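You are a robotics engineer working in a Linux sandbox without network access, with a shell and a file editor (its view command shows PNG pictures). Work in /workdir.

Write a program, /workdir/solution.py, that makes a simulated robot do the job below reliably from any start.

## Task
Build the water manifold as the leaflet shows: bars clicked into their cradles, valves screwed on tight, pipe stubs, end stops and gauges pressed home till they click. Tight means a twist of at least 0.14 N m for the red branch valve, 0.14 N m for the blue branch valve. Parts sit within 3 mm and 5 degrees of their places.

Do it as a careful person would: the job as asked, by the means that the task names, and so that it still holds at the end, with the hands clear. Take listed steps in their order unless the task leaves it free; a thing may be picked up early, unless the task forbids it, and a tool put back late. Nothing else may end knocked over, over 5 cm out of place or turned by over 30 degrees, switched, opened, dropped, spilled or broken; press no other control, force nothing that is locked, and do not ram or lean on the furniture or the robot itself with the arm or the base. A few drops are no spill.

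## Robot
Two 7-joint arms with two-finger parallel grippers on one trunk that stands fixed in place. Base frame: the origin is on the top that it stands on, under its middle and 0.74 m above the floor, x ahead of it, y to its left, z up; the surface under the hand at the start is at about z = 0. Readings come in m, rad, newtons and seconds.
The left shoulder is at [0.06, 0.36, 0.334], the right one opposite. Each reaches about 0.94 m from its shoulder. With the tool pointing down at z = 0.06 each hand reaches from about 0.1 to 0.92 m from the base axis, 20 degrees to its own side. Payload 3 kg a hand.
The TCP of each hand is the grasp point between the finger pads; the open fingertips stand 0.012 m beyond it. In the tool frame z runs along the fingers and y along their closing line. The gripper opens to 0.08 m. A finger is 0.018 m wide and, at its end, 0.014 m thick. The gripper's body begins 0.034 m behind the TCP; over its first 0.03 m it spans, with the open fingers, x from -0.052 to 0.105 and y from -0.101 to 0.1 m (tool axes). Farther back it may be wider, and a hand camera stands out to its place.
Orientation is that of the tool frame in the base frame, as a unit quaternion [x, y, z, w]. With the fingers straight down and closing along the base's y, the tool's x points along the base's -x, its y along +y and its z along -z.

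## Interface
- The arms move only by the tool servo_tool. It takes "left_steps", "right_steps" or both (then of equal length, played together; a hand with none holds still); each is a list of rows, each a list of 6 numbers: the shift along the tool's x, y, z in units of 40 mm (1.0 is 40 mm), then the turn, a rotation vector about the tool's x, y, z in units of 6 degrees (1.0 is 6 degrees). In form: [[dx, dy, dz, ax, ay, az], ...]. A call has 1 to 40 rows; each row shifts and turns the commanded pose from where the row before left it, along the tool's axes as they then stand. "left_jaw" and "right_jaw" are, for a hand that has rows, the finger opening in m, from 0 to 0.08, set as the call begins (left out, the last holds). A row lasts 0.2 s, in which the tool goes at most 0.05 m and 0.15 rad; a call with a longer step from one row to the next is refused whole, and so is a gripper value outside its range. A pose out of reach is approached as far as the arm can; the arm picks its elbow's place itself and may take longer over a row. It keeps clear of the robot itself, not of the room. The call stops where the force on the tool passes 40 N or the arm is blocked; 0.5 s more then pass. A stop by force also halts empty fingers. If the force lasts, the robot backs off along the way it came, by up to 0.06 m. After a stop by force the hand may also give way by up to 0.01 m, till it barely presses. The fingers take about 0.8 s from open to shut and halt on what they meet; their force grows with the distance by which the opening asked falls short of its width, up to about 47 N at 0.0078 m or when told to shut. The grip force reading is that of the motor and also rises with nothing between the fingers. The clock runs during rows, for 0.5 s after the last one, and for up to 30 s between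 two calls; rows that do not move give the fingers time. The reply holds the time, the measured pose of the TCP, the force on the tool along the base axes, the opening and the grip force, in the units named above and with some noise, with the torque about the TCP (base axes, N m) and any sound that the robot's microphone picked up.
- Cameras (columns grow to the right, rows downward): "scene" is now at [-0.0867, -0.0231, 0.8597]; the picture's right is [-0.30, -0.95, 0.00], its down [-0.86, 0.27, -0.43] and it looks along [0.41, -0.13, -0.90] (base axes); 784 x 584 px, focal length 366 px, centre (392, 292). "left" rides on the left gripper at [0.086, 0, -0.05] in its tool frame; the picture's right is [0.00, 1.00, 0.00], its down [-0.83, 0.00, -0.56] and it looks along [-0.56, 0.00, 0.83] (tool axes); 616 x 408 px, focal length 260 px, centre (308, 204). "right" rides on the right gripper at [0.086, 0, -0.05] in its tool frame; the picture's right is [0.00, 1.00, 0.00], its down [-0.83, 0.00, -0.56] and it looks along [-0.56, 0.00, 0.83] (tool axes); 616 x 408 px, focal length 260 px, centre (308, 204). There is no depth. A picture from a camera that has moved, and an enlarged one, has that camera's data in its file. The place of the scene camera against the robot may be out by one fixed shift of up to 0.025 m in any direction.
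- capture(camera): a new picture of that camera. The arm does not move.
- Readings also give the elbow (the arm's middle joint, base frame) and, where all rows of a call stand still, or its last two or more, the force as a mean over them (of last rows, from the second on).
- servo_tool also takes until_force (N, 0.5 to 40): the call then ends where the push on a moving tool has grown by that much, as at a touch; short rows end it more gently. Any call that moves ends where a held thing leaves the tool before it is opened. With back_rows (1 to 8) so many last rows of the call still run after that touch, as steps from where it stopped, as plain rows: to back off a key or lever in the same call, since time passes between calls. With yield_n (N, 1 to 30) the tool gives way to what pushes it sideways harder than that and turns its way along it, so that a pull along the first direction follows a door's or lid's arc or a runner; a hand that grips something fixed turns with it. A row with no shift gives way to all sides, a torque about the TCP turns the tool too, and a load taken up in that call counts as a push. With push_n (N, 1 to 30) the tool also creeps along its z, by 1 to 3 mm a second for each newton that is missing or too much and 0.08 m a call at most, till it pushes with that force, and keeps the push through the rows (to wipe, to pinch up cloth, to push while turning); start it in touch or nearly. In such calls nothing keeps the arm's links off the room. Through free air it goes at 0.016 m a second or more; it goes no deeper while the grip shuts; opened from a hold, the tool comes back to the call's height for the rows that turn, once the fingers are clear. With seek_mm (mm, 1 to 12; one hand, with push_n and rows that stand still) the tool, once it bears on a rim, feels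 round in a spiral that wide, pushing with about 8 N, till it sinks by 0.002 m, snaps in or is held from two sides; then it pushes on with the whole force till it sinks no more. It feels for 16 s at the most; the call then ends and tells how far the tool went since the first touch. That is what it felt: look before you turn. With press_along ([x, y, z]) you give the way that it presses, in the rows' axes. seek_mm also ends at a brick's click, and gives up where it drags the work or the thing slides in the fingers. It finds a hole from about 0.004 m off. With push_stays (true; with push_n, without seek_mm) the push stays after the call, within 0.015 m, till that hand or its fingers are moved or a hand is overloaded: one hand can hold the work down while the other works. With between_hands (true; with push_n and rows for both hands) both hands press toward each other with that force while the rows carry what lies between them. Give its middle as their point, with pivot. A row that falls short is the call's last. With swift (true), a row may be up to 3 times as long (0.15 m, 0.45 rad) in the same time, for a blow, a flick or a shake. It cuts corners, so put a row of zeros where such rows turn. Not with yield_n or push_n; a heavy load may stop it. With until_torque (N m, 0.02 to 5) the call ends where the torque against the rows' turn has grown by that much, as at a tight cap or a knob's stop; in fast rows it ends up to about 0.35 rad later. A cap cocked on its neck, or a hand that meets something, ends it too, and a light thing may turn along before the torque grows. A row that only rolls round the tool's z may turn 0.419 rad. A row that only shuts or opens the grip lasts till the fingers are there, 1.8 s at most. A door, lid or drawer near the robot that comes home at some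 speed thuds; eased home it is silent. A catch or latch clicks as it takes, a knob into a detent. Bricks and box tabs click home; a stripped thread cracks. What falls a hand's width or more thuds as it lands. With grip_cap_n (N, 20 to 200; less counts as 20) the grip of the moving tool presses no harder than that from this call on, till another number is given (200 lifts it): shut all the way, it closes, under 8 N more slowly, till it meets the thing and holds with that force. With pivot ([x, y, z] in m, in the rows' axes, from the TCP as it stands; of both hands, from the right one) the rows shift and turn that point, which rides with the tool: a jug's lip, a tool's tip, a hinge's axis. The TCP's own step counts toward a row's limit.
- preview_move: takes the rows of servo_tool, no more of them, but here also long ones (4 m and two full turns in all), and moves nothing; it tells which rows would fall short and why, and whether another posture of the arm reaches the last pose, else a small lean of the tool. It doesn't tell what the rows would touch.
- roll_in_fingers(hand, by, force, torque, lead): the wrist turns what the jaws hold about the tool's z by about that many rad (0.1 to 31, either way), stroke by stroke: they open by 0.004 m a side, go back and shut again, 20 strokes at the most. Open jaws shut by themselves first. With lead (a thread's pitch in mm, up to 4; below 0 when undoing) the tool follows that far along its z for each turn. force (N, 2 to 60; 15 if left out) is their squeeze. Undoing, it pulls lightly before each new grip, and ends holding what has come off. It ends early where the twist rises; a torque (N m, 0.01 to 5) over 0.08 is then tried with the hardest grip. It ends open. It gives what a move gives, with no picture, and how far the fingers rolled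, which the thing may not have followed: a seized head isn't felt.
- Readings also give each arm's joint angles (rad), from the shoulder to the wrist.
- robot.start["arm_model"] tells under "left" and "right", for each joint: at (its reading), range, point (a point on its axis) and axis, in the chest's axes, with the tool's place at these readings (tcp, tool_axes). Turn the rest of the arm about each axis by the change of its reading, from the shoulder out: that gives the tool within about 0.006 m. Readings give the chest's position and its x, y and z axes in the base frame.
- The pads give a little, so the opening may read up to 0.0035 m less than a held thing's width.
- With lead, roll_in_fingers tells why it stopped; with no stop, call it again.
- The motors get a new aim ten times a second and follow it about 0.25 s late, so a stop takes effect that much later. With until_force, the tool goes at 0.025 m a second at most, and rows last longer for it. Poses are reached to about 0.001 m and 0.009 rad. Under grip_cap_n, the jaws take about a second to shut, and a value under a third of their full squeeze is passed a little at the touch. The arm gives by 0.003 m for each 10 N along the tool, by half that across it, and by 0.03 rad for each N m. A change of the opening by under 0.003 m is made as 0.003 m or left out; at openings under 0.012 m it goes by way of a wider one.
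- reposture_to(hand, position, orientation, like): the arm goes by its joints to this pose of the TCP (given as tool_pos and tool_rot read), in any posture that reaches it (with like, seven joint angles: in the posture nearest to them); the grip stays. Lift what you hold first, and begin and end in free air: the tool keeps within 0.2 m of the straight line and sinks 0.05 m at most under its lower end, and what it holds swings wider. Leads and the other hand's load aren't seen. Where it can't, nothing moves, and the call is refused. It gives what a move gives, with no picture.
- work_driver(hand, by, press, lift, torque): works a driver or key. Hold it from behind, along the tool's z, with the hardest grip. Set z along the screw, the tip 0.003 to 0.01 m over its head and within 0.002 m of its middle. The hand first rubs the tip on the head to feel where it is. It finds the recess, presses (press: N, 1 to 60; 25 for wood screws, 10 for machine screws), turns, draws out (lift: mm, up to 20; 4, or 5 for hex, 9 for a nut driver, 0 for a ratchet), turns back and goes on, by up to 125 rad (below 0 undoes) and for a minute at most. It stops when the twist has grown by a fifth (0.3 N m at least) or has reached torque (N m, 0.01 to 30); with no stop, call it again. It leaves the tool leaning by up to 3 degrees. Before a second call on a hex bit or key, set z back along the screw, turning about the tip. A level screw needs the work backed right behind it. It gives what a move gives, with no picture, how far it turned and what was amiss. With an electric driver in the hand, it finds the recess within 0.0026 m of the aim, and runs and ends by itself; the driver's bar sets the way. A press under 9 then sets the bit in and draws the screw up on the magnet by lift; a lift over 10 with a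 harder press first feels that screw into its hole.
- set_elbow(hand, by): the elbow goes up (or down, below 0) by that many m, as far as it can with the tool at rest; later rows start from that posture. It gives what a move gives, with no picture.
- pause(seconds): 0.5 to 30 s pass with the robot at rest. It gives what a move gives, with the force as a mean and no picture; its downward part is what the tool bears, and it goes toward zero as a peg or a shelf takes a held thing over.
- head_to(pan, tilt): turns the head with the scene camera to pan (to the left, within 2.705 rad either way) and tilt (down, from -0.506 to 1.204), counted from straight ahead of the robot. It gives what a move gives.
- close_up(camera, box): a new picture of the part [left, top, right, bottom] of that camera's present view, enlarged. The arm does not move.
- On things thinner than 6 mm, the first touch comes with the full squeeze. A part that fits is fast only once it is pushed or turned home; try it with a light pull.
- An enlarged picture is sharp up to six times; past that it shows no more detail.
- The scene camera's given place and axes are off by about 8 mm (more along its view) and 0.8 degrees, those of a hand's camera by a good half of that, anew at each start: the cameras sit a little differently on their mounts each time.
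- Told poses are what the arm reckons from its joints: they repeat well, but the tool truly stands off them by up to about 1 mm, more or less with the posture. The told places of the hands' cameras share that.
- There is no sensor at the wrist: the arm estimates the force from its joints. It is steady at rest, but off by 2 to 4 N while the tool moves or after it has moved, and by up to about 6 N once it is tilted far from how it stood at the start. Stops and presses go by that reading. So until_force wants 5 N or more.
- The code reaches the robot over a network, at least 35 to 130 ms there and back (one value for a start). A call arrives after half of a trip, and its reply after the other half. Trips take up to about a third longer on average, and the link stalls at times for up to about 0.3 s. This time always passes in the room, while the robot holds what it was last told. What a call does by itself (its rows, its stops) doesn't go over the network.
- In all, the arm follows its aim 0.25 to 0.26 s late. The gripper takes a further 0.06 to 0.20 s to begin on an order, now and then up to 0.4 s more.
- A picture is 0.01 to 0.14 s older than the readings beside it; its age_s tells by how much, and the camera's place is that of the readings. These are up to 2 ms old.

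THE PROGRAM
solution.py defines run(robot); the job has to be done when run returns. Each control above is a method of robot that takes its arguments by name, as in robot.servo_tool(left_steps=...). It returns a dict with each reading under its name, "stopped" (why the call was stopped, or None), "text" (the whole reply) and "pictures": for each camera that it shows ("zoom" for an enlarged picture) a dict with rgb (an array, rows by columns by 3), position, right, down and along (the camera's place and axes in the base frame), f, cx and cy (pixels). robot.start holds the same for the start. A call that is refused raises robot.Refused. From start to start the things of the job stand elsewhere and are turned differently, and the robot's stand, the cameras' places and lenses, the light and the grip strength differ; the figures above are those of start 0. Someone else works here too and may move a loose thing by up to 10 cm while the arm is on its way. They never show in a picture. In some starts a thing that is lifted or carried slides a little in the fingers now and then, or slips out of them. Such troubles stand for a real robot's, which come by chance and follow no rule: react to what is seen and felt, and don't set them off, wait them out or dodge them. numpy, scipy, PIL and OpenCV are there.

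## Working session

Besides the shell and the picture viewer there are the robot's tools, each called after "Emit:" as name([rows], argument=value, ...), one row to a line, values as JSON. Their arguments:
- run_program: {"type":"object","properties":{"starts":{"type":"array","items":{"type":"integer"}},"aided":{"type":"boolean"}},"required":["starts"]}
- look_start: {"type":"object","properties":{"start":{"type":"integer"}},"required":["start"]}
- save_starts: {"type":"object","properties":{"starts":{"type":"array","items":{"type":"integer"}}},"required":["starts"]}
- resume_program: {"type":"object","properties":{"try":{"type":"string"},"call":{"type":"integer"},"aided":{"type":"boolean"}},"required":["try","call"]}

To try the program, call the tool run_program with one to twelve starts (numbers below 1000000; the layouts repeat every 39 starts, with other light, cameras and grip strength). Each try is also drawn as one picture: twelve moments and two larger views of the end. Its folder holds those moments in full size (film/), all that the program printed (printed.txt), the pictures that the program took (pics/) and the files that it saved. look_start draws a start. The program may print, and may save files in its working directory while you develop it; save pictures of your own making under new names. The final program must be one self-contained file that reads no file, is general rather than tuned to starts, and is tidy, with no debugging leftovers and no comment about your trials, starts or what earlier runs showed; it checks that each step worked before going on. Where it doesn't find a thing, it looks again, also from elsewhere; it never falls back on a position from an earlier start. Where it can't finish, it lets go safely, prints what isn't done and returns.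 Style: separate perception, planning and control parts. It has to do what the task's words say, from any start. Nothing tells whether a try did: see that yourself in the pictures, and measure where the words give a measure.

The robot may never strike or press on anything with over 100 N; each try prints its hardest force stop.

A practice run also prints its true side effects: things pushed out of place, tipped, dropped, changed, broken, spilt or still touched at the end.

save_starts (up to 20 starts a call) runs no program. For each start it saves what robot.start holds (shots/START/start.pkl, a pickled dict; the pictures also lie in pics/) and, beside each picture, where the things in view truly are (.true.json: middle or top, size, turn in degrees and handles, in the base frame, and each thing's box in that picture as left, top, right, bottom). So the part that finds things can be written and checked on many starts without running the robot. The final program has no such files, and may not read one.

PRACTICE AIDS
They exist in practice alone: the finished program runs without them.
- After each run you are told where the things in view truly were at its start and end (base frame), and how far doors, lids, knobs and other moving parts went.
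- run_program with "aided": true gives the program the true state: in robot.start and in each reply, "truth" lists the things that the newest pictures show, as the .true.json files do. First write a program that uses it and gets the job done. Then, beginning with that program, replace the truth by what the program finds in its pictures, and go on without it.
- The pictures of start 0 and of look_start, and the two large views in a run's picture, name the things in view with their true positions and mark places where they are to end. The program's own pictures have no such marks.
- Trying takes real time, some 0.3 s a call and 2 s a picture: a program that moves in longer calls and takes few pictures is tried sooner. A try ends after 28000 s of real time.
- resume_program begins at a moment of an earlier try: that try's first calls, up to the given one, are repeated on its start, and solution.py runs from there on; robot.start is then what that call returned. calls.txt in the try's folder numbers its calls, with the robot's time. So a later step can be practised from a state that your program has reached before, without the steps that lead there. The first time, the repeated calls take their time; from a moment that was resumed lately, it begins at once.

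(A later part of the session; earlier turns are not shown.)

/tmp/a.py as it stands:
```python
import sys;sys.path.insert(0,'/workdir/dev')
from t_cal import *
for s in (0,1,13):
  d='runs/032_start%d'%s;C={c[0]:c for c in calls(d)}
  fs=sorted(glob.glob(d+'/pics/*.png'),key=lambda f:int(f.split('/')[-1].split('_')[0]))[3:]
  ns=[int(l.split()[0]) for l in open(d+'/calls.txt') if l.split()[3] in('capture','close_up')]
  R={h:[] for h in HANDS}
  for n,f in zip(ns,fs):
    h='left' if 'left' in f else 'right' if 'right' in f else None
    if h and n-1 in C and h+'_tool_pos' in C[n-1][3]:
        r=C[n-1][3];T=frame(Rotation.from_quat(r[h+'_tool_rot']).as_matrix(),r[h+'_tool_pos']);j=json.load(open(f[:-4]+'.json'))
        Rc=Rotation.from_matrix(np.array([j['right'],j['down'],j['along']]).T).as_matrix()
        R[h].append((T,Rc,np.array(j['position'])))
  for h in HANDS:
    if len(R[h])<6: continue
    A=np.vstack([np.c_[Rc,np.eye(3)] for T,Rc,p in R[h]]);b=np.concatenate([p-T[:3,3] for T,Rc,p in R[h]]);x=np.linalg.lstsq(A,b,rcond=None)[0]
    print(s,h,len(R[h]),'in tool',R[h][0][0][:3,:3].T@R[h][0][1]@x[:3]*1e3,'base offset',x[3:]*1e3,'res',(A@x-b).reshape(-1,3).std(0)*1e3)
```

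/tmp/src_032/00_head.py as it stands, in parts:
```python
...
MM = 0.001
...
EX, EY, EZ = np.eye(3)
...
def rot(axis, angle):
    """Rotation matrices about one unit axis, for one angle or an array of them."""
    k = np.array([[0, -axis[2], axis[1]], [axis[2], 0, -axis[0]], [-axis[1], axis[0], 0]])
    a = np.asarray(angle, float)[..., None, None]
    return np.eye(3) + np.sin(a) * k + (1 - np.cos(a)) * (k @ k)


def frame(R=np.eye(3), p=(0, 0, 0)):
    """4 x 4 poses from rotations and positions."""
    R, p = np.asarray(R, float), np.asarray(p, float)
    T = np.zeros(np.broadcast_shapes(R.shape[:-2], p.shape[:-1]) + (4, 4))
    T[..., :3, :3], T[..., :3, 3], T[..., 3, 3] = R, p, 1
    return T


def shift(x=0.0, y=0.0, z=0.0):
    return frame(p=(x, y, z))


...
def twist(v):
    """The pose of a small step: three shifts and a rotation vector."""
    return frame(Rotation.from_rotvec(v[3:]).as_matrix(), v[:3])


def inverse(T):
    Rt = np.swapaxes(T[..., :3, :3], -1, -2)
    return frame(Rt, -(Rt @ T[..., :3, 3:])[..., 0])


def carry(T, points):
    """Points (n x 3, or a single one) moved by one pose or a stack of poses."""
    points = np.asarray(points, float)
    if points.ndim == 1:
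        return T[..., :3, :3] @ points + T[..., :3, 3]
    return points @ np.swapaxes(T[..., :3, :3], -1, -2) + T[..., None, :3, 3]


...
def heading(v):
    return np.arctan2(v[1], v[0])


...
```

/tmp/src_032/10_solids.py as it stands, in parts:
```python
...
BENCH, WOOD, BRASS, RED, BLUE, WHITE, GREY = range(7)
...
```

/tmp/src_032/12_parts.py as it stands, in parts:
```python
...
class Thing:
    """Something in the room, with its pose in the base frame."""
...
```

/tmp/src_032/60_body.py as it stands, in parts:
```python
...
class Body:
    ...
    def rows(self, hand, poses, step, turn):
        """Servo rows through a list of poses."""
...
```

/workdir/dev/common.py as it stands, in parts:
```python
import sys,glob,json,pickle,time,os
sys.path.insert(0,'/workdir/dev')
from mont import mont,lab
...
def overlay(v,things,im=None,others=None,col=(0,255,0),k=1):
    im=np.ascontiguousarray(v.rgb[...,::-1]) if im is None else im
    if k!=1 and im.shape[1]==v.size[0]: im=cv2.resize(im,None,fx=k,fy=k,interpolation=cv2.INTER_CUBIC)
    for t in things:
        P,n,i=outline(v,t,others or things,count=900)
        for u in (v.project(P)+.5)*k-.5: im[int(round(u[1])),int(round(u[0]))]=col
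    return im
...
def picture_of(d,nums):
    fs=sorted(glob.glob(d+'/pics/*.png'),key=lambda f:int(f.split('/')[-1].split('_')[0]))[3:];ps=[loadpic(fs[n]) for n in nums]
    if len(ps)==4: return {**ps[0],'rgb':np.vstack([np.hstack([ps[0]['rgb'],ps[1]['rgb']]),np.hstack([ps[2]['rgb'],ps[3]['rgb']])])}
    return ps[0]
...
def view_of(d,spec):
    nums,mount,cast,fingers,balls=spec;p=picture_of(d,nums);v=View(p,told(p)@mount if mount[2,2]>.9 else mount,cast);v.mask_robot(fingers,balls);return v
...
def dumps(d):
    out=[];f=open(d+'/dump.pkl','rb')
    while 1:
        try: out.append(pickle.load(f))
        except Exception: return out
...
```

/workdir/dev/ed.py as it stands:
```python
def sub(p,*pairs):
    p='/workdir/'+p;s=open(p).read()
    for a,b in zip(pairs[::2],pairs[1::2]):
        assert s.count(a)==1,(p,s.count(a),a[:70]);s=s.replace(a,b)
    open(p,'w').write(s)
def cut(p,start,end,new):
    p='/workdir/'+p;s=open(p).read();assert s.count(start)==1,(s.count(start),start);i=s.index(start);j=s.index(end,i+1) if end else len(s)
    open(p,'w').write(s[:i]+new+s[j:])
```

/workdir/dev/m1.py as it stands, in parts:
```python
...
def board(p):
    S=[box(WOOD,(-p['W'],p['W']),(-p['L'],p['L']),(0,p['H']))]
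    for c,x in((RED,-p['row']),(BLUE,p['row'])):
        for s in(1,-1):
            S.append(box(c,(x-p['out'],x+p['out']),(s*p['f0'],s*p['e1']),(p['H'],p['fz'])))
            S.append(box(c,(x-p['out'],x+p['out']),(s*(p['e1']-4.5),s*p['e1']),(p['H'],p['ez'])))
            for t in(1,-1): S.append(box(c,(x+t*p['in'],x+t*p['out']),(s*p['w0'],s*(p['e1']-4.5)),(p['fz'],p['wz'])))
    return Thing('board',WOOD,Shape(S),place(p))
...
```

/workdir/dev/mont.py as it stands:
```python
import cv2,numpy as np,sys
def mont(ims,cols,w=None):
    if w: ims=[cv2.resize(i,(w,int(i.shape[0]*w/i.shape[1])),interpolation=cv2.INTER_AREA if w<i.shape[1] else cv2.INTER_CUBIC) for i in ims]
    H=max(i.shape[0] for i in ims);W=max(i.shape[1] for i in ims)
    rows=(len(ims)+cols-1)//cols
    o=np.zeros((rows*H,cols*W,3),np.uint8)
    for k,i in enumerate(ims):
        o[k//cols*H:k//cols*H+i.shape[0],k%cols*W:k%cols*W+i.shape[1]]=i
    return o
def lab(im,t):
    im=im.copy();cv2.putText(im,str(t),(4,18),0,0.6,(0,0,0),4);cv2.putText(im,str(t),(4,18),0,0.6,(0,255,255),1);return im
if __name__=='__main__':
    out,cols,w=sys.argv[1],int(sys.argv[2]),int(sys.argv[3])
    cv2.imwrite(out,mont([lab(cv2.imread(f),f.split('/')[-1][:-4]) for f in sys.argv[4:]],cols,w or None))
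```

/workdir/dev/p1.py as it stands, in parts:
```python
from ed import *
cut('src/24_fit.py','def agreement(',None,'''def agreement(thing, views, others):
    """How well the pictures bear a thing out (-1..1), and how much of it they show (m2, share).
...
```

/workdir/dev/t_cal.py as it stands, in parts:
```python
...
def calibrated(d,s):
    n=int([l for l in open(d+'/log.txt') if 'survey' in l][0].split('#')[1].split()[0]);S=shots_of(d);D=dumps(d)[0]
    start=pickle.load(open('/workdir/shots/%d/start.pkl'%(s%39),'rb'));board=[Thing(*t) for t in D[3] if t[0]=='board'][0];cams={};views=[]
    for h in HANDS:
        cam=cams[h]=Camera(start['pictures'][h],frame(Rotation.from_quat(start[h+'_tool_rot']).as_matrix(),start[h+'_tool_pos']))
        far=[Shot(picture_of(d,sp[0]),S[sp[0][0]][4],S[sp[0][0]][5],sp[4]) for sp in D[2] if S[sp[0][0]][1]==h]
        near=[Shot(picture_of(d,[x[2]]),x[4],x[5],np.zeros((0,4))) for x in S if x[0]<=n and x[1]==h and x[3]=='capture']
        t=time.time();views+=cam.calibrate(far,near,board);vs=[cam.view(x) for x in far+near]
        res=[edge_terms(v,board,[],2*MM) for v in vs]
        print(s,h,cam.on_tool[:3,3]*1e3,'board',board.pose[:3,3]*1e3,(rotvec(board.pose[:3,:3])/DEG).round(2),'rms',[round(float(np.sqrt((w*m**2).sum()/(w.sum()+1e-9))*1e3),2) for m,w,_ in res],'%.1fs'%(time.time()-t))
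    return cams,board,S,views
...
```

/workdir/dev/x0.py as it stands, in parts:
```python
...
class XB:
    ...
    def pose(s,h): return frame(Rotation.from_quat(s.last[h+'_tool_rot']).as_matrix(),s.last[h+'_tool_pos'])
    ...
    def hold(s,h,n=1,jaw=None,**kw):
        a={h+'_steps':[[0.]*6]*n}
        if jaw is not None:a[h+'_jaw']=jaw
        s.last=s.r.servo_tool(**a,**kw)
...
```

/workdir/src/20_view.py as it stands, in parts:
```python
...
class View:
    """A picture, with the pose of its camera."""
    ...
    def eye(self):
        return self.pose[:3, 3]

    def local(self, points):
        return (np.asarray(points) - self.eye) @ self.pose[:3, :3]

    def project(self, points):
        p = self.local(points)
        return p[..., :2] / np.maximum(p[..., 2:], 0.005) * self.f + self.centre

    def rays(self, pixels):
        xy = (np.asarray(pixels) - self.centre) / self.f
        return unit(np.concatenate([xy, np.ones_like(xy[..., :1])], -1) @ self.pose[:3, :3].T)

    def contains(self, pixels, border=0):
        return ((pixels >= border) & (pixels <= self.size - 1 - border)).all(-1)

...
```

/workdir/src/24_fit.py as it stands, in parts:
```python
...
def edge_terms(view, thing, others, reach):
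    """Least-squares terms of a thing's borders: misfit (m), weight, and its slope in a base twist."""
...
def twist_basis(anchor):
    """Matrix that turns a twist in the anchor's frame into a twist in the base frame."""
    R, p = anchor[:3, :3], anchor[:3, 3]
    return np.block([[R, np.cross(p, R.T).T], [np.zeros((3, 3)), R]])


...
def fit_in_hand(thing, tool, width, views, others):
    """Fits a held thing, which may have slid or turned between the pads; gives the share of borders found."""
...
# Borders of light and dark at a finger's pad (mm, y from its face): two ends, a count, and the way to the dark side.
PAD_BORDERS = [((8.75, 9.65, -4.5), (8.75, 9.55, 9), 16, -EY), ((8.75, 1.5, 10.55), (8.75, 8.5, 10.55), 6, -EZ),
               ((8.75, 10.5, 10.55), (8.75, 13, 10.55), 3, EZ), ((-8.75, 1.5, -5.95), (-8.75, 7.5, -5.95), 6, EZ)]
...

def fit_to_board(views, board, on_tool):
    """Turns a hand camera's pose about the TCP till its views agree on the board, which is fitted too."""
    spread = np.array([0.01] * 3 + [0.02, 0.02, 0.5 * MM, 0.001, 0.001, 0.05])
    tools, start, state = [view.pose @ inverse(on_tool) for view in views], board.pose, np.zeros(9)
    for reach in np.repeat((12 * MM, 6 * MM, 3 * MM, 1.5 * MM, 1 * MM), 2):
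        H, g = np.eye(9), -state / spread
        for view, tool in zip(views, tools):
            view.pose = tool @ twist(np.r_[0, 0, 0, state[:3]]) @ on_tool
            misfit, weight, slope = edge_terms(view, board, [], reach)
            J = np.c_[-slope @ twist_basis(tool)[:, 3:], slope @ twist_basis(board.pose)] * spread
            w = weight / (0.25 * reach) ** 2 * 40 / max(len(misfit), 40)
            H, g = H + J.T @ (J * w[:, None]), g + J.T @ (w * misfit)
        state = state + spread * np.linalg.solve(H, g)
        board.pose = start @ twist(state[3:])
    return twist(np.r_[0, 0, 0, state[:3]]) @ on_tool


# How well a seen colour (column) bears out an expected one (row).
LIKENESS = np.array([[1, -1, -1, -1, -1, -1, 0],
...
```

```bash
cd /workdir && cat > /tmp/e.py <<'E'
import sys;sys.path.insert(0,'/workdir/dev')
from ed import *
cut('src/24_fit.py','def fit_to_board(','# How well a seen colour','''def fit_to_board(views, board, on_tool):
    """Turns a hand camera's pose about the TCP till its views agree on the board, which is fitted too."""
    spread = np.array([0.01, 0.01, 0.01, 0.02, 0.02, 0.05, 0.4 * MM])  # the camera's turn, the board's move, a swell
    tools, start, state = [view.pose @ inverse(on_tool) for view in views], board.pose, np.zeros(7)
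    for reach in np.repeat((12 * MM, 6 * MM, 3 * MM, 1.5 * MM), 3):
        H, g = np.eye(7), -state / spread
        for view, tool in zip(views, tools):
            view.pose = tool @ twist(np.r_[0, 0, 0, state[:3]]) @ on_tool
            misfit, weight, slope = edge_terms(view, board, [], reach)
            J = np.c_[-slope @ twist_basis(tool)[:, 3:], slope @ twist_basis(board.pose)[:, [0, 1, 5]], np.ones(len(slope))]
            w = weight / (0.25 * reach) ** 2 * 40 / max(len(misfit), 40)
            H, g = H + (J * spread).T @ (J * spread * w[:, None]), g + (J * spread).T @ (w * (misfit - state[6]))
        state = state + spread * np.linalg.solve(H, g)
        board.pose = start @ twist(np.r_[state[3:5], 0, 0, 0, state[5]])
    return twist(np.r_[0, 0, 0, state[:3]]) @ on_tool


''')
sub('dev/t_cal.py',"cams={};views=[]","cams={};views=[];board.pose=frame(rot(EZ,heading(board.pose[:3,0])),board.pose[:3,3]*(1,1,0))")
E
python3 /tmp/e.py; timeout 570 python3 dev/t_cal.py 032 13 1 10 0 4 21 7 2 3 5 16 31 | cut -c1-110
```

```text
13 left [ 91.895  -2.271 -60.167] board [ 315.275 -250.253    0.   ] [ 0.    0.   -0.02] rms [0.4, 0.39, 0.44,
13 right [ 90.199  -1.291 -59.931] board [ 314.427 -250.81     0.   ] [0.   0.   0.09] rms [0.59, 0.55, 0.63, 
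1 left [ 87.514   0.451 -57.495] board [ 315.615 -250.272    0.   ] [0.   0.   0.01] rms [0.47, 0.33, 0.45, 0.
1 right [ 77.865   2.286 -45.241] board [ 313.939 -250.079    0.   ] [ 0.    0.   -0.05] rms [0.39, 0.47, 0.47
10 left [ 84.631   3.013 -56.146] board [ 314.467 -250.068    0.   ] [0. 0. 0.] rms [0.3, 0.36, 0.41, 0.28, 0.
10 right [ 94.221  -2.382 -51.882] board [ 314.846 -249.087    0.   ] [0.   0.   0.05] rms [0.41, 0.62, 0.38, 
0 left [ 88.222  -3.384 -47.734] board [ 315.23 -149.87    0.  ] [0.   0.   0.06] rms [0.41, 0.44, 0.39, 0.42,
0 right [ 86.2    -1.089 -47.776] board [ 314.741 -148.719    0.   ] [0.   0.   0.17] rms [0.38, 0.45, 0.46, 0
4 left [ 90.849   2.01  -46.21 ] board [314.606 249.198   0.   ] [ 0.    0.   -0.07] rms [0.47, 0.46, 0.59, 0.
4 right [ 89.725  -1.968 -57.22 ] board [315.725 249.891   0.   ] [ 0.    0.   -0.06] rms [0.41, 0.37, 0.45, 0
21 left [ 89.428   3.358 -48.553] board [315.967 249.475   0.   ] [0.   0.   0.06] rms [0.38, 0.41, 0.37, 0.46
21 right [ 94.5    -0.454 -53.052] board [315.267 249.45    0.   ] [ 0.    0.   -0.05] rms [0.38, 0.36, 0.57, 
7 left [ 91.119   1.706 -52.462] board [ 315.653 -249.982    0.   ] [0.   0.   0.04] rms [0.44, 0.41, 0.39, 0.
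7 right [ 91.43    2.68  -56.695] board [ 315.22 -247.34    0.  ] [ 0.    0.   -0.01] rms [0.41, 0.58, 0.33, 0
2 left [ 84.214  -1.758 -48.785] board [ 315.357 -100.12     0.   ] [0.   0.   0.01] rms [0.41, 0.52, 0.43, 0.
2 right [ 83.672  -4.93  -44.923] board [ 315.002 -100.21     0.   ] [0.   0.   0.05] rms [0.4, 0.47, 0.42, 0.
3 left [ 88.809   0.587 -54.239] board [ 315.062 -250.101    0.   ] [0. 0. 0.] rms [0.59, 0.34, 0.45, 0.33, 0.
3 right [ 85.379   1.862 -46.4  ] board [ 315.819 -249.199    0.   ] [ 0.   0.  -0.1] rms [0.36, 0.4, 0.52, 0.
5 left [ 86.994  -3.687 -52.649] board [ 315.204 -150.212    0.   ] [0.   0.   0.05] rms [0.36, 0.46, 0.48, 0.
5 right [ 83.38    0.124 -50.614] board [ 314.959 -149.725    0.   ] [0.   0.   0.02] rms [0.43, 0.4, 0.45, 0.
16 left [ 88.256  -3.453 -49.887] board [ 265.345 -199.161    0.   ] [0.   0.   0.09] rms [0.38, 0.33, 0.53, 0
16 right [ 82.324  -3.354 -50.827] board [ 265.887 -199.761    0.   ] [ 0.   0.  -0.1] rms [0.4, 0.36, 0.26, 0
31 left [ 90.269   5.596 -55.225] board [ 265.388 -200.327    0.   ] [0.   0.   0.04] rms [0.39, 0.43, 0.43, 0
31 right [ 85.323  -0.672 -44.912] board [ 265.35  -200.252    0.   ] [ 0.    0.   -0.07] rms [0.4, 0.37, 0.32
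```

```bash
cd /workdir && grep -E 'PLAN.*mount|aim part|turning| valve [-0]|on: |SHUF|release' runs/032_start7/log.txt | cut -c1-120 | head -36; sed -i 's/for s in (0,1,13)/for s in (7,3,10,4)/; s/from t_cal import/from common import/' /tmp/a.py; python3 /tmp/a.py
```

```text
 237.8 #174 PLAN blue bar 2s right mount blue bar [186.0, -725.5, 20.0] w 28.0 lean [0.0, 0.2] to [361.7, -247.5, 38.1] 
 267.5 #197   aim part-nominal [0.1, -0.8, -0.0] tool [363.2, -251.5, 38.5]
 271.3 #201   aim part-nominal [-1.0, -1.0, -0.0] tool [362.3, -251.6, 38.6]
 289.3 #213   on: above -1.3 F [-1.1, 1.5, 8.8]
 289.3 #213   release at home+ [-0.4, 0.6, -1.3] [-0.1, 0.2, 0.0]
 369.9 #269 PLAN blue valve 1s right mount blue valve [185.6, -827.6, 29.1] w 24.5 lean [0.0, 0.2] to [361.7, -327.8, 10
 396.9 #289   aim part-nominal [1.1, -0.5, -0.0] tool [362.7, -328.7, 104.9]
 400.2 #293   aim part-nominal [0.9, -0.8, -0.0] tool [362.5, -328.9, 105.1]
 413.8 #302   on: above 6.2 F [-6.5, -1.4, 13.1]
 415.2 #303   release at home+ [-0.5, -0.5, 6.2] [-0.2, 0.1, 0.3]
 418.0 #305   turning ('left', [-40.0, 265.0], np.float64(2.5))
 443.2 #323   valve 0.68 [-1.8, 1.3, 6.0] [0.0, -0.0, 5.9]
 641.2 #462 PLAN blue valve 1s right mount blue valve [186.3, -827.6, 29.1] w 24.5 lean [0.0, 0.2] to [361.7, -247.8, 10
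 669.3 #484   aim part-nominal [-0.5, -1.7, 0.0] tool [360.7, -250.1, 107.1]
 672.6 #488   aim part-nominal [-0.7, -1.5, 0.0] tool [360.5, -250.1, 107.1]
 686.6 #496   on: above 4.4 F [-1.6, 0.6, 7.4]
 686.6 #496   release at home+ [0.4, 0.0, 4.4] [0.2, -1.1, -0.1]
 689.0 #498   turning ('left', [-40.0, 265.0], np.float64(2.4))
 708.9 #513   valve 0.66 [-1.7, 1.3, 5.8] [-0.0, -0.0, 0.2]
 897.5 #651 PLAN blue valve 1s right mount blue valve [185.7, -826.4, 29.1] w 24.5 lean [0.0, 0.2] to [361.7, -167.8, 10
 923.7 #672   aim part-nominal [0.5, -3.2, -0.0] tool [363.3, -169.9, 106.1]
 926.8 #676   aim part-nominal [0.2, -3.2, 0.0] tool [363.5, -170.1, 106.1]
 941.7 #686   on: above 5.0 F [-5.1, -2.0, 13.0]
 943.1 #687   release at home+ [-0.6, -0.2, 5.0] [0.1, -0.0, 0.1]
 946.3 #689   turning ('right', [-230.0, 75.0], np.float64(2.2))
 957.6 #699   valve 0.56 [1.0, 1.3, 4.2] [0.0, 0.0, 4.3]
1069.8 #784   turning ('left', [-40.0, 265.0], np.float64(2.5))
1095.2 #801   valve 0.67 [-1.7, 1.4, 0.8] [-0.0, 0.0, 2.9]
1159.9 #854   turning ('left', [-45.0, 260.0], np.float64(2.0))
1168.8 #864   valve 0.67 [-1.6, 1.3, 0.5] [-0.0, -0.0, -0.9]
1202.2 #887 POP along True [(0.0, -0.4), (0.1, 2.9), (0.1, 5.5), (0.1, 5.5), (0.1, 8.1), (0.1, 8.1), (0.2, 13.1), (0.2, 
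1238.5 #913   turning ('left', [-45.0, 260.0], np.float64(2.0))
1248.9 #924   valve 0.65 [-1.9, 1.5, 0.3] [-0.0, 0.0, -1.4]
1286.4 #951 POP across False [(0.0, 1.2), (0.0, 1.2), (0.5, 2.2), (0.5, 2.4), (0.5, 2.4), (0.5, 2.3), (0.8, 3.4), (0.9, 
1286.4 #951   turning ('left', [-45.0, 260.0], np.float64(2.0))
1296.0 #961   valve 0.66 [-1.6, 1.3, 0.2] [0.0, -0.0, -0.8]
7 left 22 in tool [ 86.274  -0.164 -48.059] base offset [0.974 0.599 1.716] res [0.195 0.138 0.191]
7 right 45 in tool [ 86.265  -0.016 -50.339] base offset [-0.92  -0.185  0.256] res [0.141 0.158 0.162]
3 left 22 in tool [ 86.21    0.155 -38.444] base offset [ 1.055 -0.254 11.453] res [0.172 0.137 0.13 ]
3 right 37 in tool [ 86.171  -0.006 -50.556] base offset [-0.987  0.425  0.233] res [0.14  0.148 0.17 ]
10 left 16 in tool [ 86.148   0.214 -49.167] base offset [-0.004 -1.068  0.895] res [0.077 0.147 0.174]
10 right 36 in tool [ 86.217  -0.021 -50.381] base offset [0.195 0.6   0.212] res [0.146 0.159 0.184]
4 left 12 in tool [ 86.135  -0.086 -50.528] base offset [-0.824  0.334 -0.353] res [0.211 0.117 0.127]
4 right 51 in tool [ 86.217  -0.022 -50.35 ] base offset [ 0.74  -0.496  0.299] res [0.133 0.169 0.142]
```

```bash
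cd /workdir && for s in 0 1 2 3 4 5 7 10 13 16 21 31; do echo "$s: $(awk '/PLAN blue bar.*mount/{f=1} f&&/PLAN blue valve|PRESS/{exit} f' runs/032_start$s/log.txt | grep -E 'PLAN|hold|aim|on:|release' | sed -E 's/^ *[0-9.]+ #[0-9]+ +//; s/PLAN blue bar [0-9]+s (.)[a-z]+ mount.*lean/\1/; s/cost.*//; s/aim part-nominal/A/; s/hold 0.[0-9]+/H/; s/tool \[[^]]*\]//; s/release at home\+/R/; s/F \[.*//' | tr -d ' ' | tr '\n' ' ')"; done; ls runs/032_start2/o*hold* | head
```

```text
0: r[0.0,0.1]to[361.3,-149.3,38.1] H[-2.9,-0.2,-0.0][0.0,0.0,0.2] H[-0.2,1.6,-0.0][0.0,0.0,0.3] A[0.7,0.4,0.0] H[0.4,-0.0,0.0][0.0,0.0,-0.1] A[-0.7,0.4,0.0] on:above3.6 R[-0.0,1.3,-2.0][0.0,-0.3,0.4] 
1: r[0.0,0.0]to[360.6,-231.0,38.9] H[-1.1,-0.2,-0.3][0.0,-0.1,-0.2] H[-0.7,0.9,-0.1][0.0,-1.3,0.4] A[1.2,-0.8,0.0] H[0.3,0.1,-0.0][-0.0,-0.0,-0.0] A[0.8,-0.5,-0.0] on:above3.1 R[-0.3,1.1,-0.9][0.0,0.1,0.2] 
2: r[0.0,0.1]to[362.5,-100.7,37.7] H[-3.1,-0.2,0.2][0.2,-0.8,0.1] H[0.5,0.2,0.0][0.0,0.1,-0.1] A[-0.3,-0.1,-0.0] H[0.3,0.6,0.5][0.2,0.3,-0.1] A[-0.8,-0.1,-0.0] on:above5.7 R[-0.6,-5.8,-3.7][0.3,-0.4,-0.1] 
3: r[0.0,0.1]to[362.1,-248.7,36.9] H[-1.5,0.2,0.5][-0.1,-0.7,-0.1] H[-1.8,1.0,1.0][-0.1,0.3,0.0] A[0.6,-0.2,-0.0] H[-0.6,0.2,0.3][-0.2,-0.1,-0.1] A[0.5,-0.3,0.0] on:above5.1 R[-1.2,1.9,-0.7][-0.2,-0.2,0.2] 
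4: l[0.0,0.1]to[363.6,250.0,36.7] H[-1.7,1.1,-0.0][-0.0,-0.0,0.4] H[-1.3,-0.2,-0.0][-0.0,-0.1,-0.1] A[-1.0,-2.0,-0.0] H[0.1,-0.0,-0.0][-0.0,-0.0,0.1] A[-0.7,-1.7,-0.0] on:above5.3 R[0.0,-2.3,-0.0][-0.1,0.1,-0.2] 
5: r[0.0,0.1]to[363.4,-148.8,37.3] H[-2.6,0.7,-0.0][-0.0,-2.6,0.0] H[-0.2,-0.8,0.0][0.0,0.0,-0.2] A[-0.4,0.0,-0.0] H[-0.1,-0.2,0.0][0.0,0.1,-0.1] A[-0.6,0.3,0.0] on:above6.2 R[-0.4,2.2,0.2][0.0,-0.6,-0.2] 
7: r[0.0,0.2]to[361.7,-247.5,38.1] H[-2.9,0.1,0.4][0.0,-1.5,0.1] H[-0.3,1.3,-0.0][0.0,0.0,-0.1] A[0.1,-0.8,-0.0] H[0.1,0.2,0.0][0.0,0.0,-0.2] A[-1.0,-1.0,-0.0] on:above-1.3 R[-0.4,0.6,-1.3][-0.1,0.2,0.0] 
10: r[0.0,0.2]to[363.1,-249.0,37.4] H[-2.0,0.8,0.8][0.1,-2.0,0.1] H[-0.8,-0.2,0.0][0.0,0.1,-0.3] A[-1.1,-0.5,0.0] H[-0.4,-0.3,0.0][0.0,0.1,-0.1] A[-0.8,-0.1,0.0] on:above4.7 R[-0.7,0.8,0.1][-0.0,-0.2,-0.2] 
13: r[0.0,0.2]to[362.6,-251.9,38.5] r[0.0,0.2]to[362.6,-251.9,38.5] H[-3.9,-1.2,3.2][-0.0,-0.2,-0.1] H[1.9,0.5,-0.0][0.0,-0.1,-0.0] A[1.1,-2.7,-0.0] H[-0.1,0.1,-0.0][0.0,-0.0,-0.1] A[1.2,-0.1,-0.0] on:above5.4 R[-0.7,4.9,-4.6][-0.1,-0.3,-0.1] 
16: r[0.0,0.1]to[312.5,-179.0,38.7] r[0.0,0.1]to[312.5,-179.0,38.7] H[-3.2,-0.4,1.7][0.1,-0.1,-0.3] H[1.6,-0.5,0.0][0.0,-0.0,-0.0] A[0.9,0.1,-0.0] H[0.2,0.0,0.0][0.0,-0.0,0.1] A[-0.0,-1.1,-0.0] on:above4.3 R[-1.3,-3.0,-3.3][0.2,-0.3,-0.3] 
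21: r[0.0,0.1]to[361.5,249.6,39.0] H[-2.0,0.6,-0.1][-0.0,-0.1,0.0] H[-0.2,0.3,-0.0][0.0,-0.0,-0.2] A[0.1,1.1,0.0] H[0.1,0.2,-0.0][0.0,-0.0,-0.1] A[0.2,1.1,0.0] on:above4.3 R[-0.3,2.3,-0.5][0.1,-0.4,-0.1] 
31: r[0.0,0.1]to[312.9,-199.7,38.7] r[0.0,0.1]to[312.9,-179.7,38.7] H[-2.8,-0.9,1.2][0.0,-1.1,-0.2] H[1.1,0.3,0.1][-0.0,0.0,0.2] A[0.1,-0.2,0.0] H[0.1,-0.1,0.0][0.0,0.1,-0.0] A[-0.4,0.0,-0.0] on:above5.4 R[-1.0,-2.5,-1.5][-0.0,0.3,0.2] 
runs/032_start2/o0142_hold.jpg
runs/032_start2/o0149_hold.jpg
runs/032_start2/o0172_hold.jpg
runs/032_start2/o0179_hold.jpg
runs/032_start2/o0183_hold.jpg
```

```bash
cd /workdir && python3 - <<'E'
import sys;sys.path.insert(0,'dev')
from common import *
d='runs/032_start0';D=[x for x in dumps(d) if x[0]=='hold'];ims=[]
for x in D[:3:2]:
    k,c,p,tool,w=x[4];vs=[view_of(d,sp) for sp in x[2]];t=Thing(k,c,p);oth=[Thing(*a) for a in x[3]]
    fit_in_hand(t,tool,w,vs,oth)
    ims.append(overlay(vs[0],[t],others=[t]+oth,k=2)[:816]);ims.append(overlay(vs[1],[t],others=[t]+oth,k=2))
cv2.imwrite('v/a.jpg',mont(ims,2,900))
E
```

```text
(no output)
```

View /workdir/v/a.jpg

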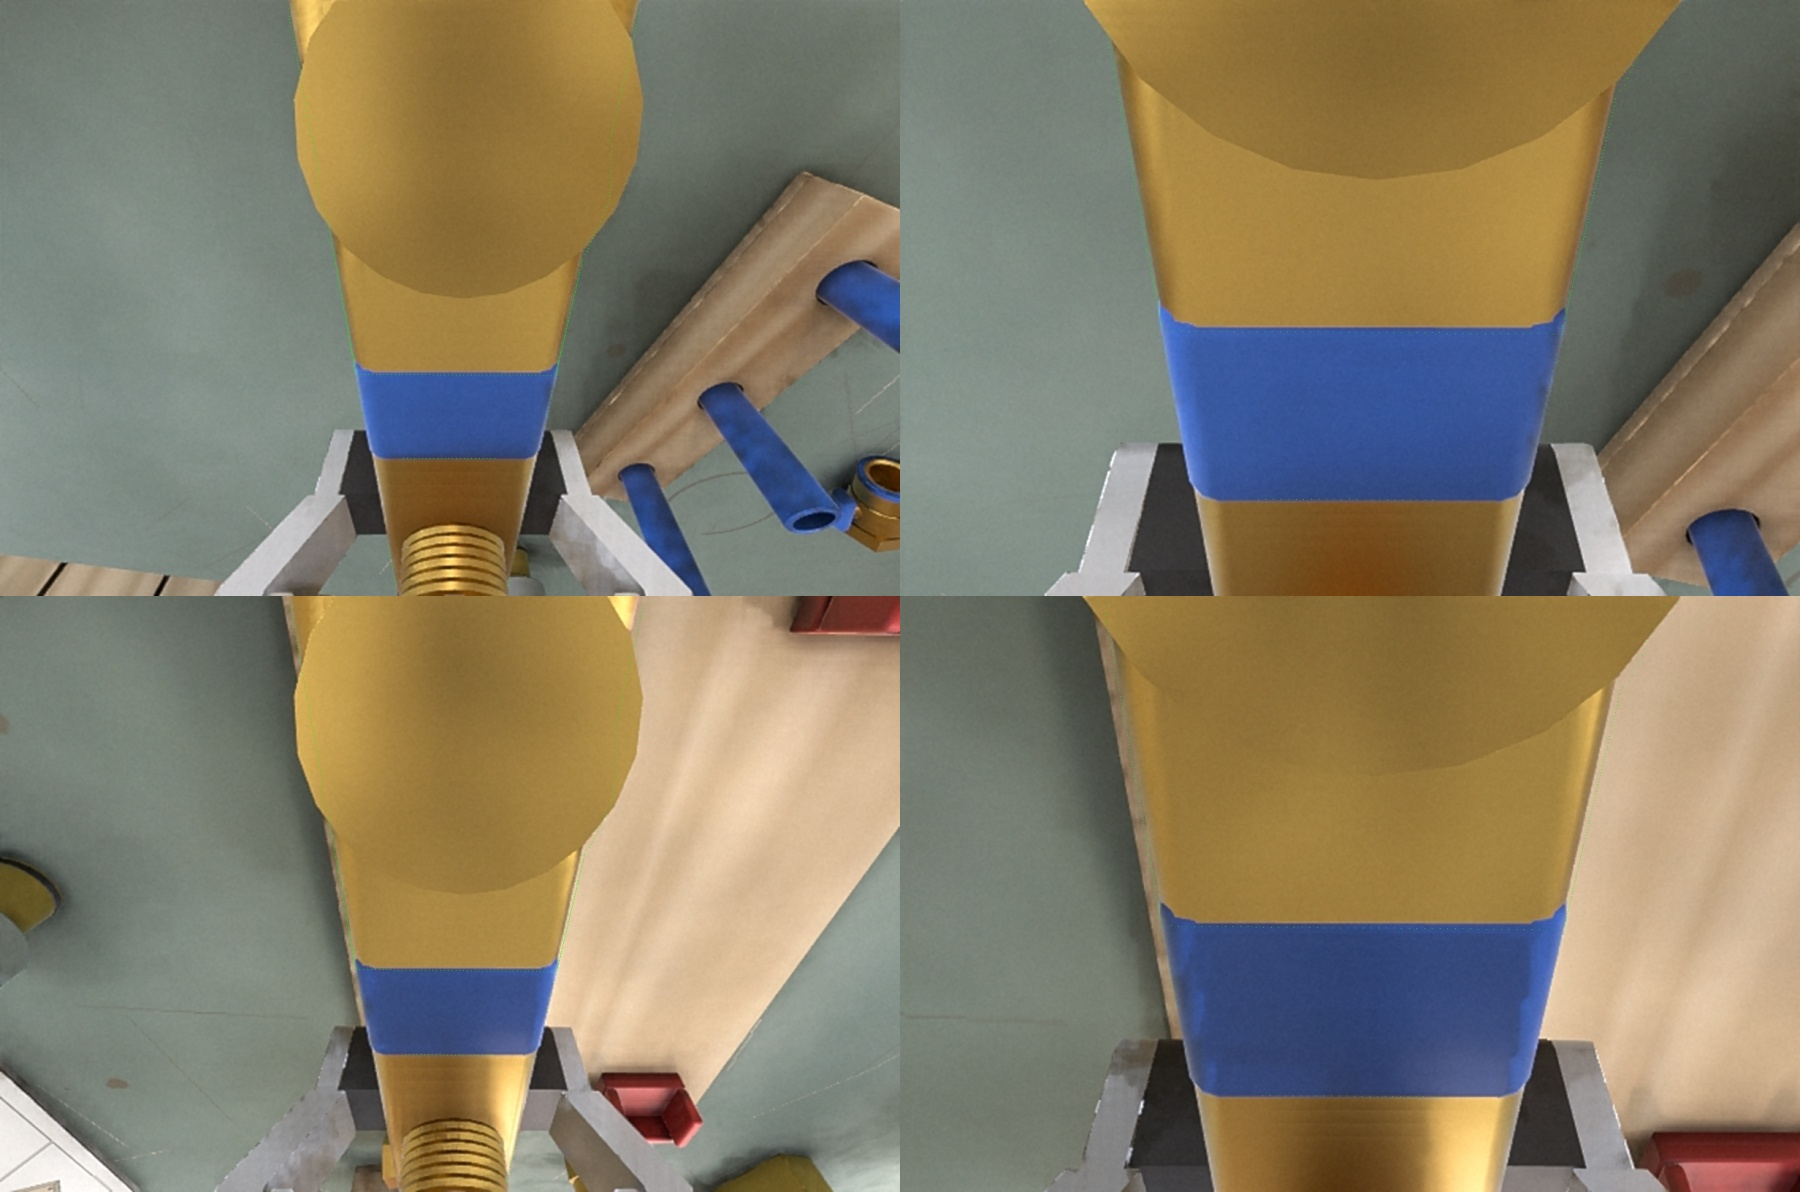

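```bash
cd /workdir && cat > dev/t_bar.py <<'E'
from t_cal import *
from scipy.ndimage import map_coordinates
import io,contextlib
def cached(r,s):
    f='v/cal_%s_%d.pkl'%(r,s)
    if not os.path.exists(f):
        with contextlib.redirect_stdout(io.StringIO()): cams,board,S,_=calibrated('runs/%s_start%d'%(r,s),s)
        pickle.dump(({h:(c.on_tool,c.cast) for h,c in cams.items()},S),open(f,'wb'))
    return pickle.load(open(f,'rb'))
def seam(v,w,sd):
    """y of the seam beyond the finger face, v in the tool frame"""
    g=np.sqrt(cv2.GaussianBlur(v.rgb.mean(-1).astype('f4'),(0,0),.8));ys=np.arange(7,12,.02);z=np.linspace(-4,8,12)
    def L(y): u=v.project(np.stack(np.broadcast_arrays(8.75,sd*(y[:,None]+w/2/MM),z[None]),-1)*MM);return map_coordinates(g,[u[...,1],u[...,0]],order=1).mean(1)
    return ys[(L(ys+.25)-L(ys-.25)).argmax()]
if __name__=='__main__':
  allr=[]
  for s in map(int,sys.argv[1:]):
    d='runs/032_start%d'%s;C,S=cached('032',s);rows={}
    for x in S:
        if x[3]=='close_up' and x[5]<.045 and x[5]>.015 and x[0]>130:
            v=View(picture_of(d,[x[2]]),C[x[1]][0]);rows.setdefault((x[1],round(x[5]*250)*4),[]).append([seam(v,x[5],sd) for sd in (1,-1)])
        if sum(map(len,rows.values()))>16: break
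    print(s,{k:np.median(r,0).round(2).tolist() for k,r in rows.items()})
E
timeout 570 python3 dev/t_bar.py 0 1 3 4 5 7 10 13 16 21 31
```

```text
0 {('right', 24): [9.64, 9.49], ('left', 36): [9.42, 9.6], ('right', 36): [9.59, 9.55], ('left', 24): [9.4, 9.64]}
1 {('right', 40): [9.65, 9.35], ('right', 20): [9.59, 9.32], ('right', 28): [9.58, 9.34], ('right', 24): [9.62, 9.31], ('left', 36): [9.36, 9.58]}
3 {('right', 20): [9.43, 9.5], ('right', 28): [9.36, 9.46], ('right', 24): [9.44, 9.4], ('left', 36): [9.58, 9.37], ('right', 36): [9.46, 9.48]}
4 {('left', 20): [9.55, 9.52], ('left', 28): [9.54, 9.44], ('right', 24): [9.65, 9.39], ('right', 36): [9.7, 9.51]}
5 {('right', 28): [9.7, 9.3], ('right', 24): [9.62, 9.3], ('left', 36): [9.67, 9.36], ('left', 24): [9.7, 9.32]}
7 {('right', 20): [9.47, 9.39], ('right', 28): [9.54, 9.52], ('right', 36): [9.53, 9.48], ('right', 24): [9.54, 9.46], ('left', 36): [9.55, 9.53]}
10 {('right', 28): [9.46, 9.38], ('right', 24): [9.5, 9.4], ('left', 36): [9.6, 9.41]}
13 {('right', 32): [9.5, 9.56], ('right', 28): [9.42, 9.43], ('right', 20): [9.46, 9.51], ('right', 36): [9.46, 9.56], ('right', 24): [9.44, 9.38], ('left', 36): [9.5, 9.49]}
16 {('right', 20): [9.72, 9.28], ('right', 28): [9.68, 9.3], ('right', 24): [9.74, 9.26], ('left', 24): [9.57, 9.6], ('left', 36): [9.48, 9.54]}
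21 {('left', 24): [9.49, 9.42], ('left', 36): [9.65, 9.51], ('right', 24): [9.52, 9.5], ('right', 36): [9.58, 9.46]}
31 {('right', 20): [9.42, 9.52], ('right', 28): [9.4, 9.62], ('right', 24): [9.38, 9.54], ('left', 24): [9.48, 9.5], ('left', 36): [9.51, 9.57]}
```

```bash
cd /workdir && sed -i 's/((8.75, 9.65, -4.5), (8.75, 9.55, 9), 16/((8.75, 9.45, -4.5), (8.75, 9.35, 9), 16/' src/24_fit.py && rm v/cal_032* && cat > /tmp/b.py <<'E'
import sys;sys.path.insert(0,'/workdir/dev')
from t_bar import *
for s in map(int,sys.argv[1:]):
    d='runs/032_start%d'%s;C,S=cached('032',s)
    D=[x for x in dumps(d) if x[0]=='hold' and x[4][0]=='bar' and x[4][2][2,2]>.99 and x[4][4]>.026]
    x=D[0];k,c,p,tool,w=x[4];num=x[2][0][0][0];h=S[num][1];v=View(picture_of(d,[num]),C[h][0],C[h][1]);z=View(picture_of(d,[num+1]),C[h][0],C[h][1]);hold=inverse(tool)@p
    col=z.share[BLUE][:,290:326].mean(1)/255;e=np.flatnonzero(np.diff(col>.5))[:2];ys=[i+(.5-col[i])/(col[i+1]-col[i]) for i in e]
    r=z.rays(np.array([[z.centre[0],y] for y in ys]));sl=r[:,0]/r[:,2];hh=20*MM/(sl[0]-sl[1])
    zt=hold[2,3]-28*MM;xs=z.eye[0]+sl*(zt-z.eye[2])
    row=z.share[BLUE][int(np.mean(ys))]/255;wid=row[row>.1].sum()/z.f*z.local(np.array([xs.mean(),0,zt]))[2]
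    # stud width in the full picture
    m=(v.share[BRASS]>128);wd=m[20:150].sum(1);rr=20+wd.argmax();ray=v.rays(np.array([v.centre[0],rr]))
    depth=10*MM*2*v.f/wd.max();P=v.eye+ray*depth/(ray@v.pose[:3,2])
    print(s,h,'hold',hold[:3,3]*1e3,'top z if 28: %.1f; band if 20 long: top z %.1f'%(zt*1e3,(z.eye[2]+hh)*1e3),'band x',(xs-hold[0,3])*1e3,'width %.1f'%(wid*1e3),'stud',(P-hold[:3,3])*1e3)
E
timeout 570 python3 /tmp/b.py 0 1 2 3 4 5 7 10 13 16 21 31
```

```text
0 right hold [ 0. -0. 18.] top z if 28: -10.0; band if 20 long: top z -10.2 band x [47.518 27.387] width 27.9 stud [ 82.95   -1.099 -41.137]Traceback (most recent call last):
  File "/tmp/b.py", line 8, in <module>
    r=z.rays(np.array([[z.centre[0],y] for y in ys]));sl=r[:,0]/r[:,2];hh=20*MM/(sl[0]-sl[1])
                                                                                       ~~^^^
IndexError: index 1 is out of bounds for axis 0 with size 1
```

```bash
cd /workdir && cat > /tmp/c.py <<'E'
import sys;sys.path.insert(0,'/workdir/dev')
from t_bar import *
ims=[]
for s in (0,):
    d='runs/032_start%d'%s;C,S=cached('032',s);DD=dumps(d)
    x=[x for x in DD if x[0]=='hold' and x[4][0]=='bar'][0];k,c,p,tool,w=x[4];P=shift(z=-p[2,3])@p
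    U=[u for u in DD if u[0]=='update' and u[1]<x[1]]
    for sp in U[0][2]+U[-1][2]:
        n=sp[0][0];h=S[n][1];v=View(picture_of(d,sp[0]),S[n][4]@C[h][0],C[h][1])
        if not v.contains(v.project(P[:3,3]),30): continue
        X,Y=np.meshgrid(np.arange(-130,130,.2),np.arange(-25,25,.2))
        u=v.project(carry(P,np.c_[X.ravel(),Y.ravel(),np.full(X.size,28)]*MM)).reshape(*X.shape,2).astype('f4')
        im=cv2.remap(np.ascontiguousarray(v.rgb[...,::-1]),u,None,cv2.INTER_CUBIC)
        for xx in (-115,-90,-70,-50,-30,-10,10,30,50,70,90,115): cv2.line(im,(int((xx+130)*5),0),(int((xx+130)*5),110),(0,255,0))
        ims.append(lab(im,str((carry(inverse(P),v.eye)*1e3).round())))
cv2.imwrite('v/a.jpg',mont(ims,1))
E
timeout 570 python3 /tmp/c.py
```

```text
(no output)
```

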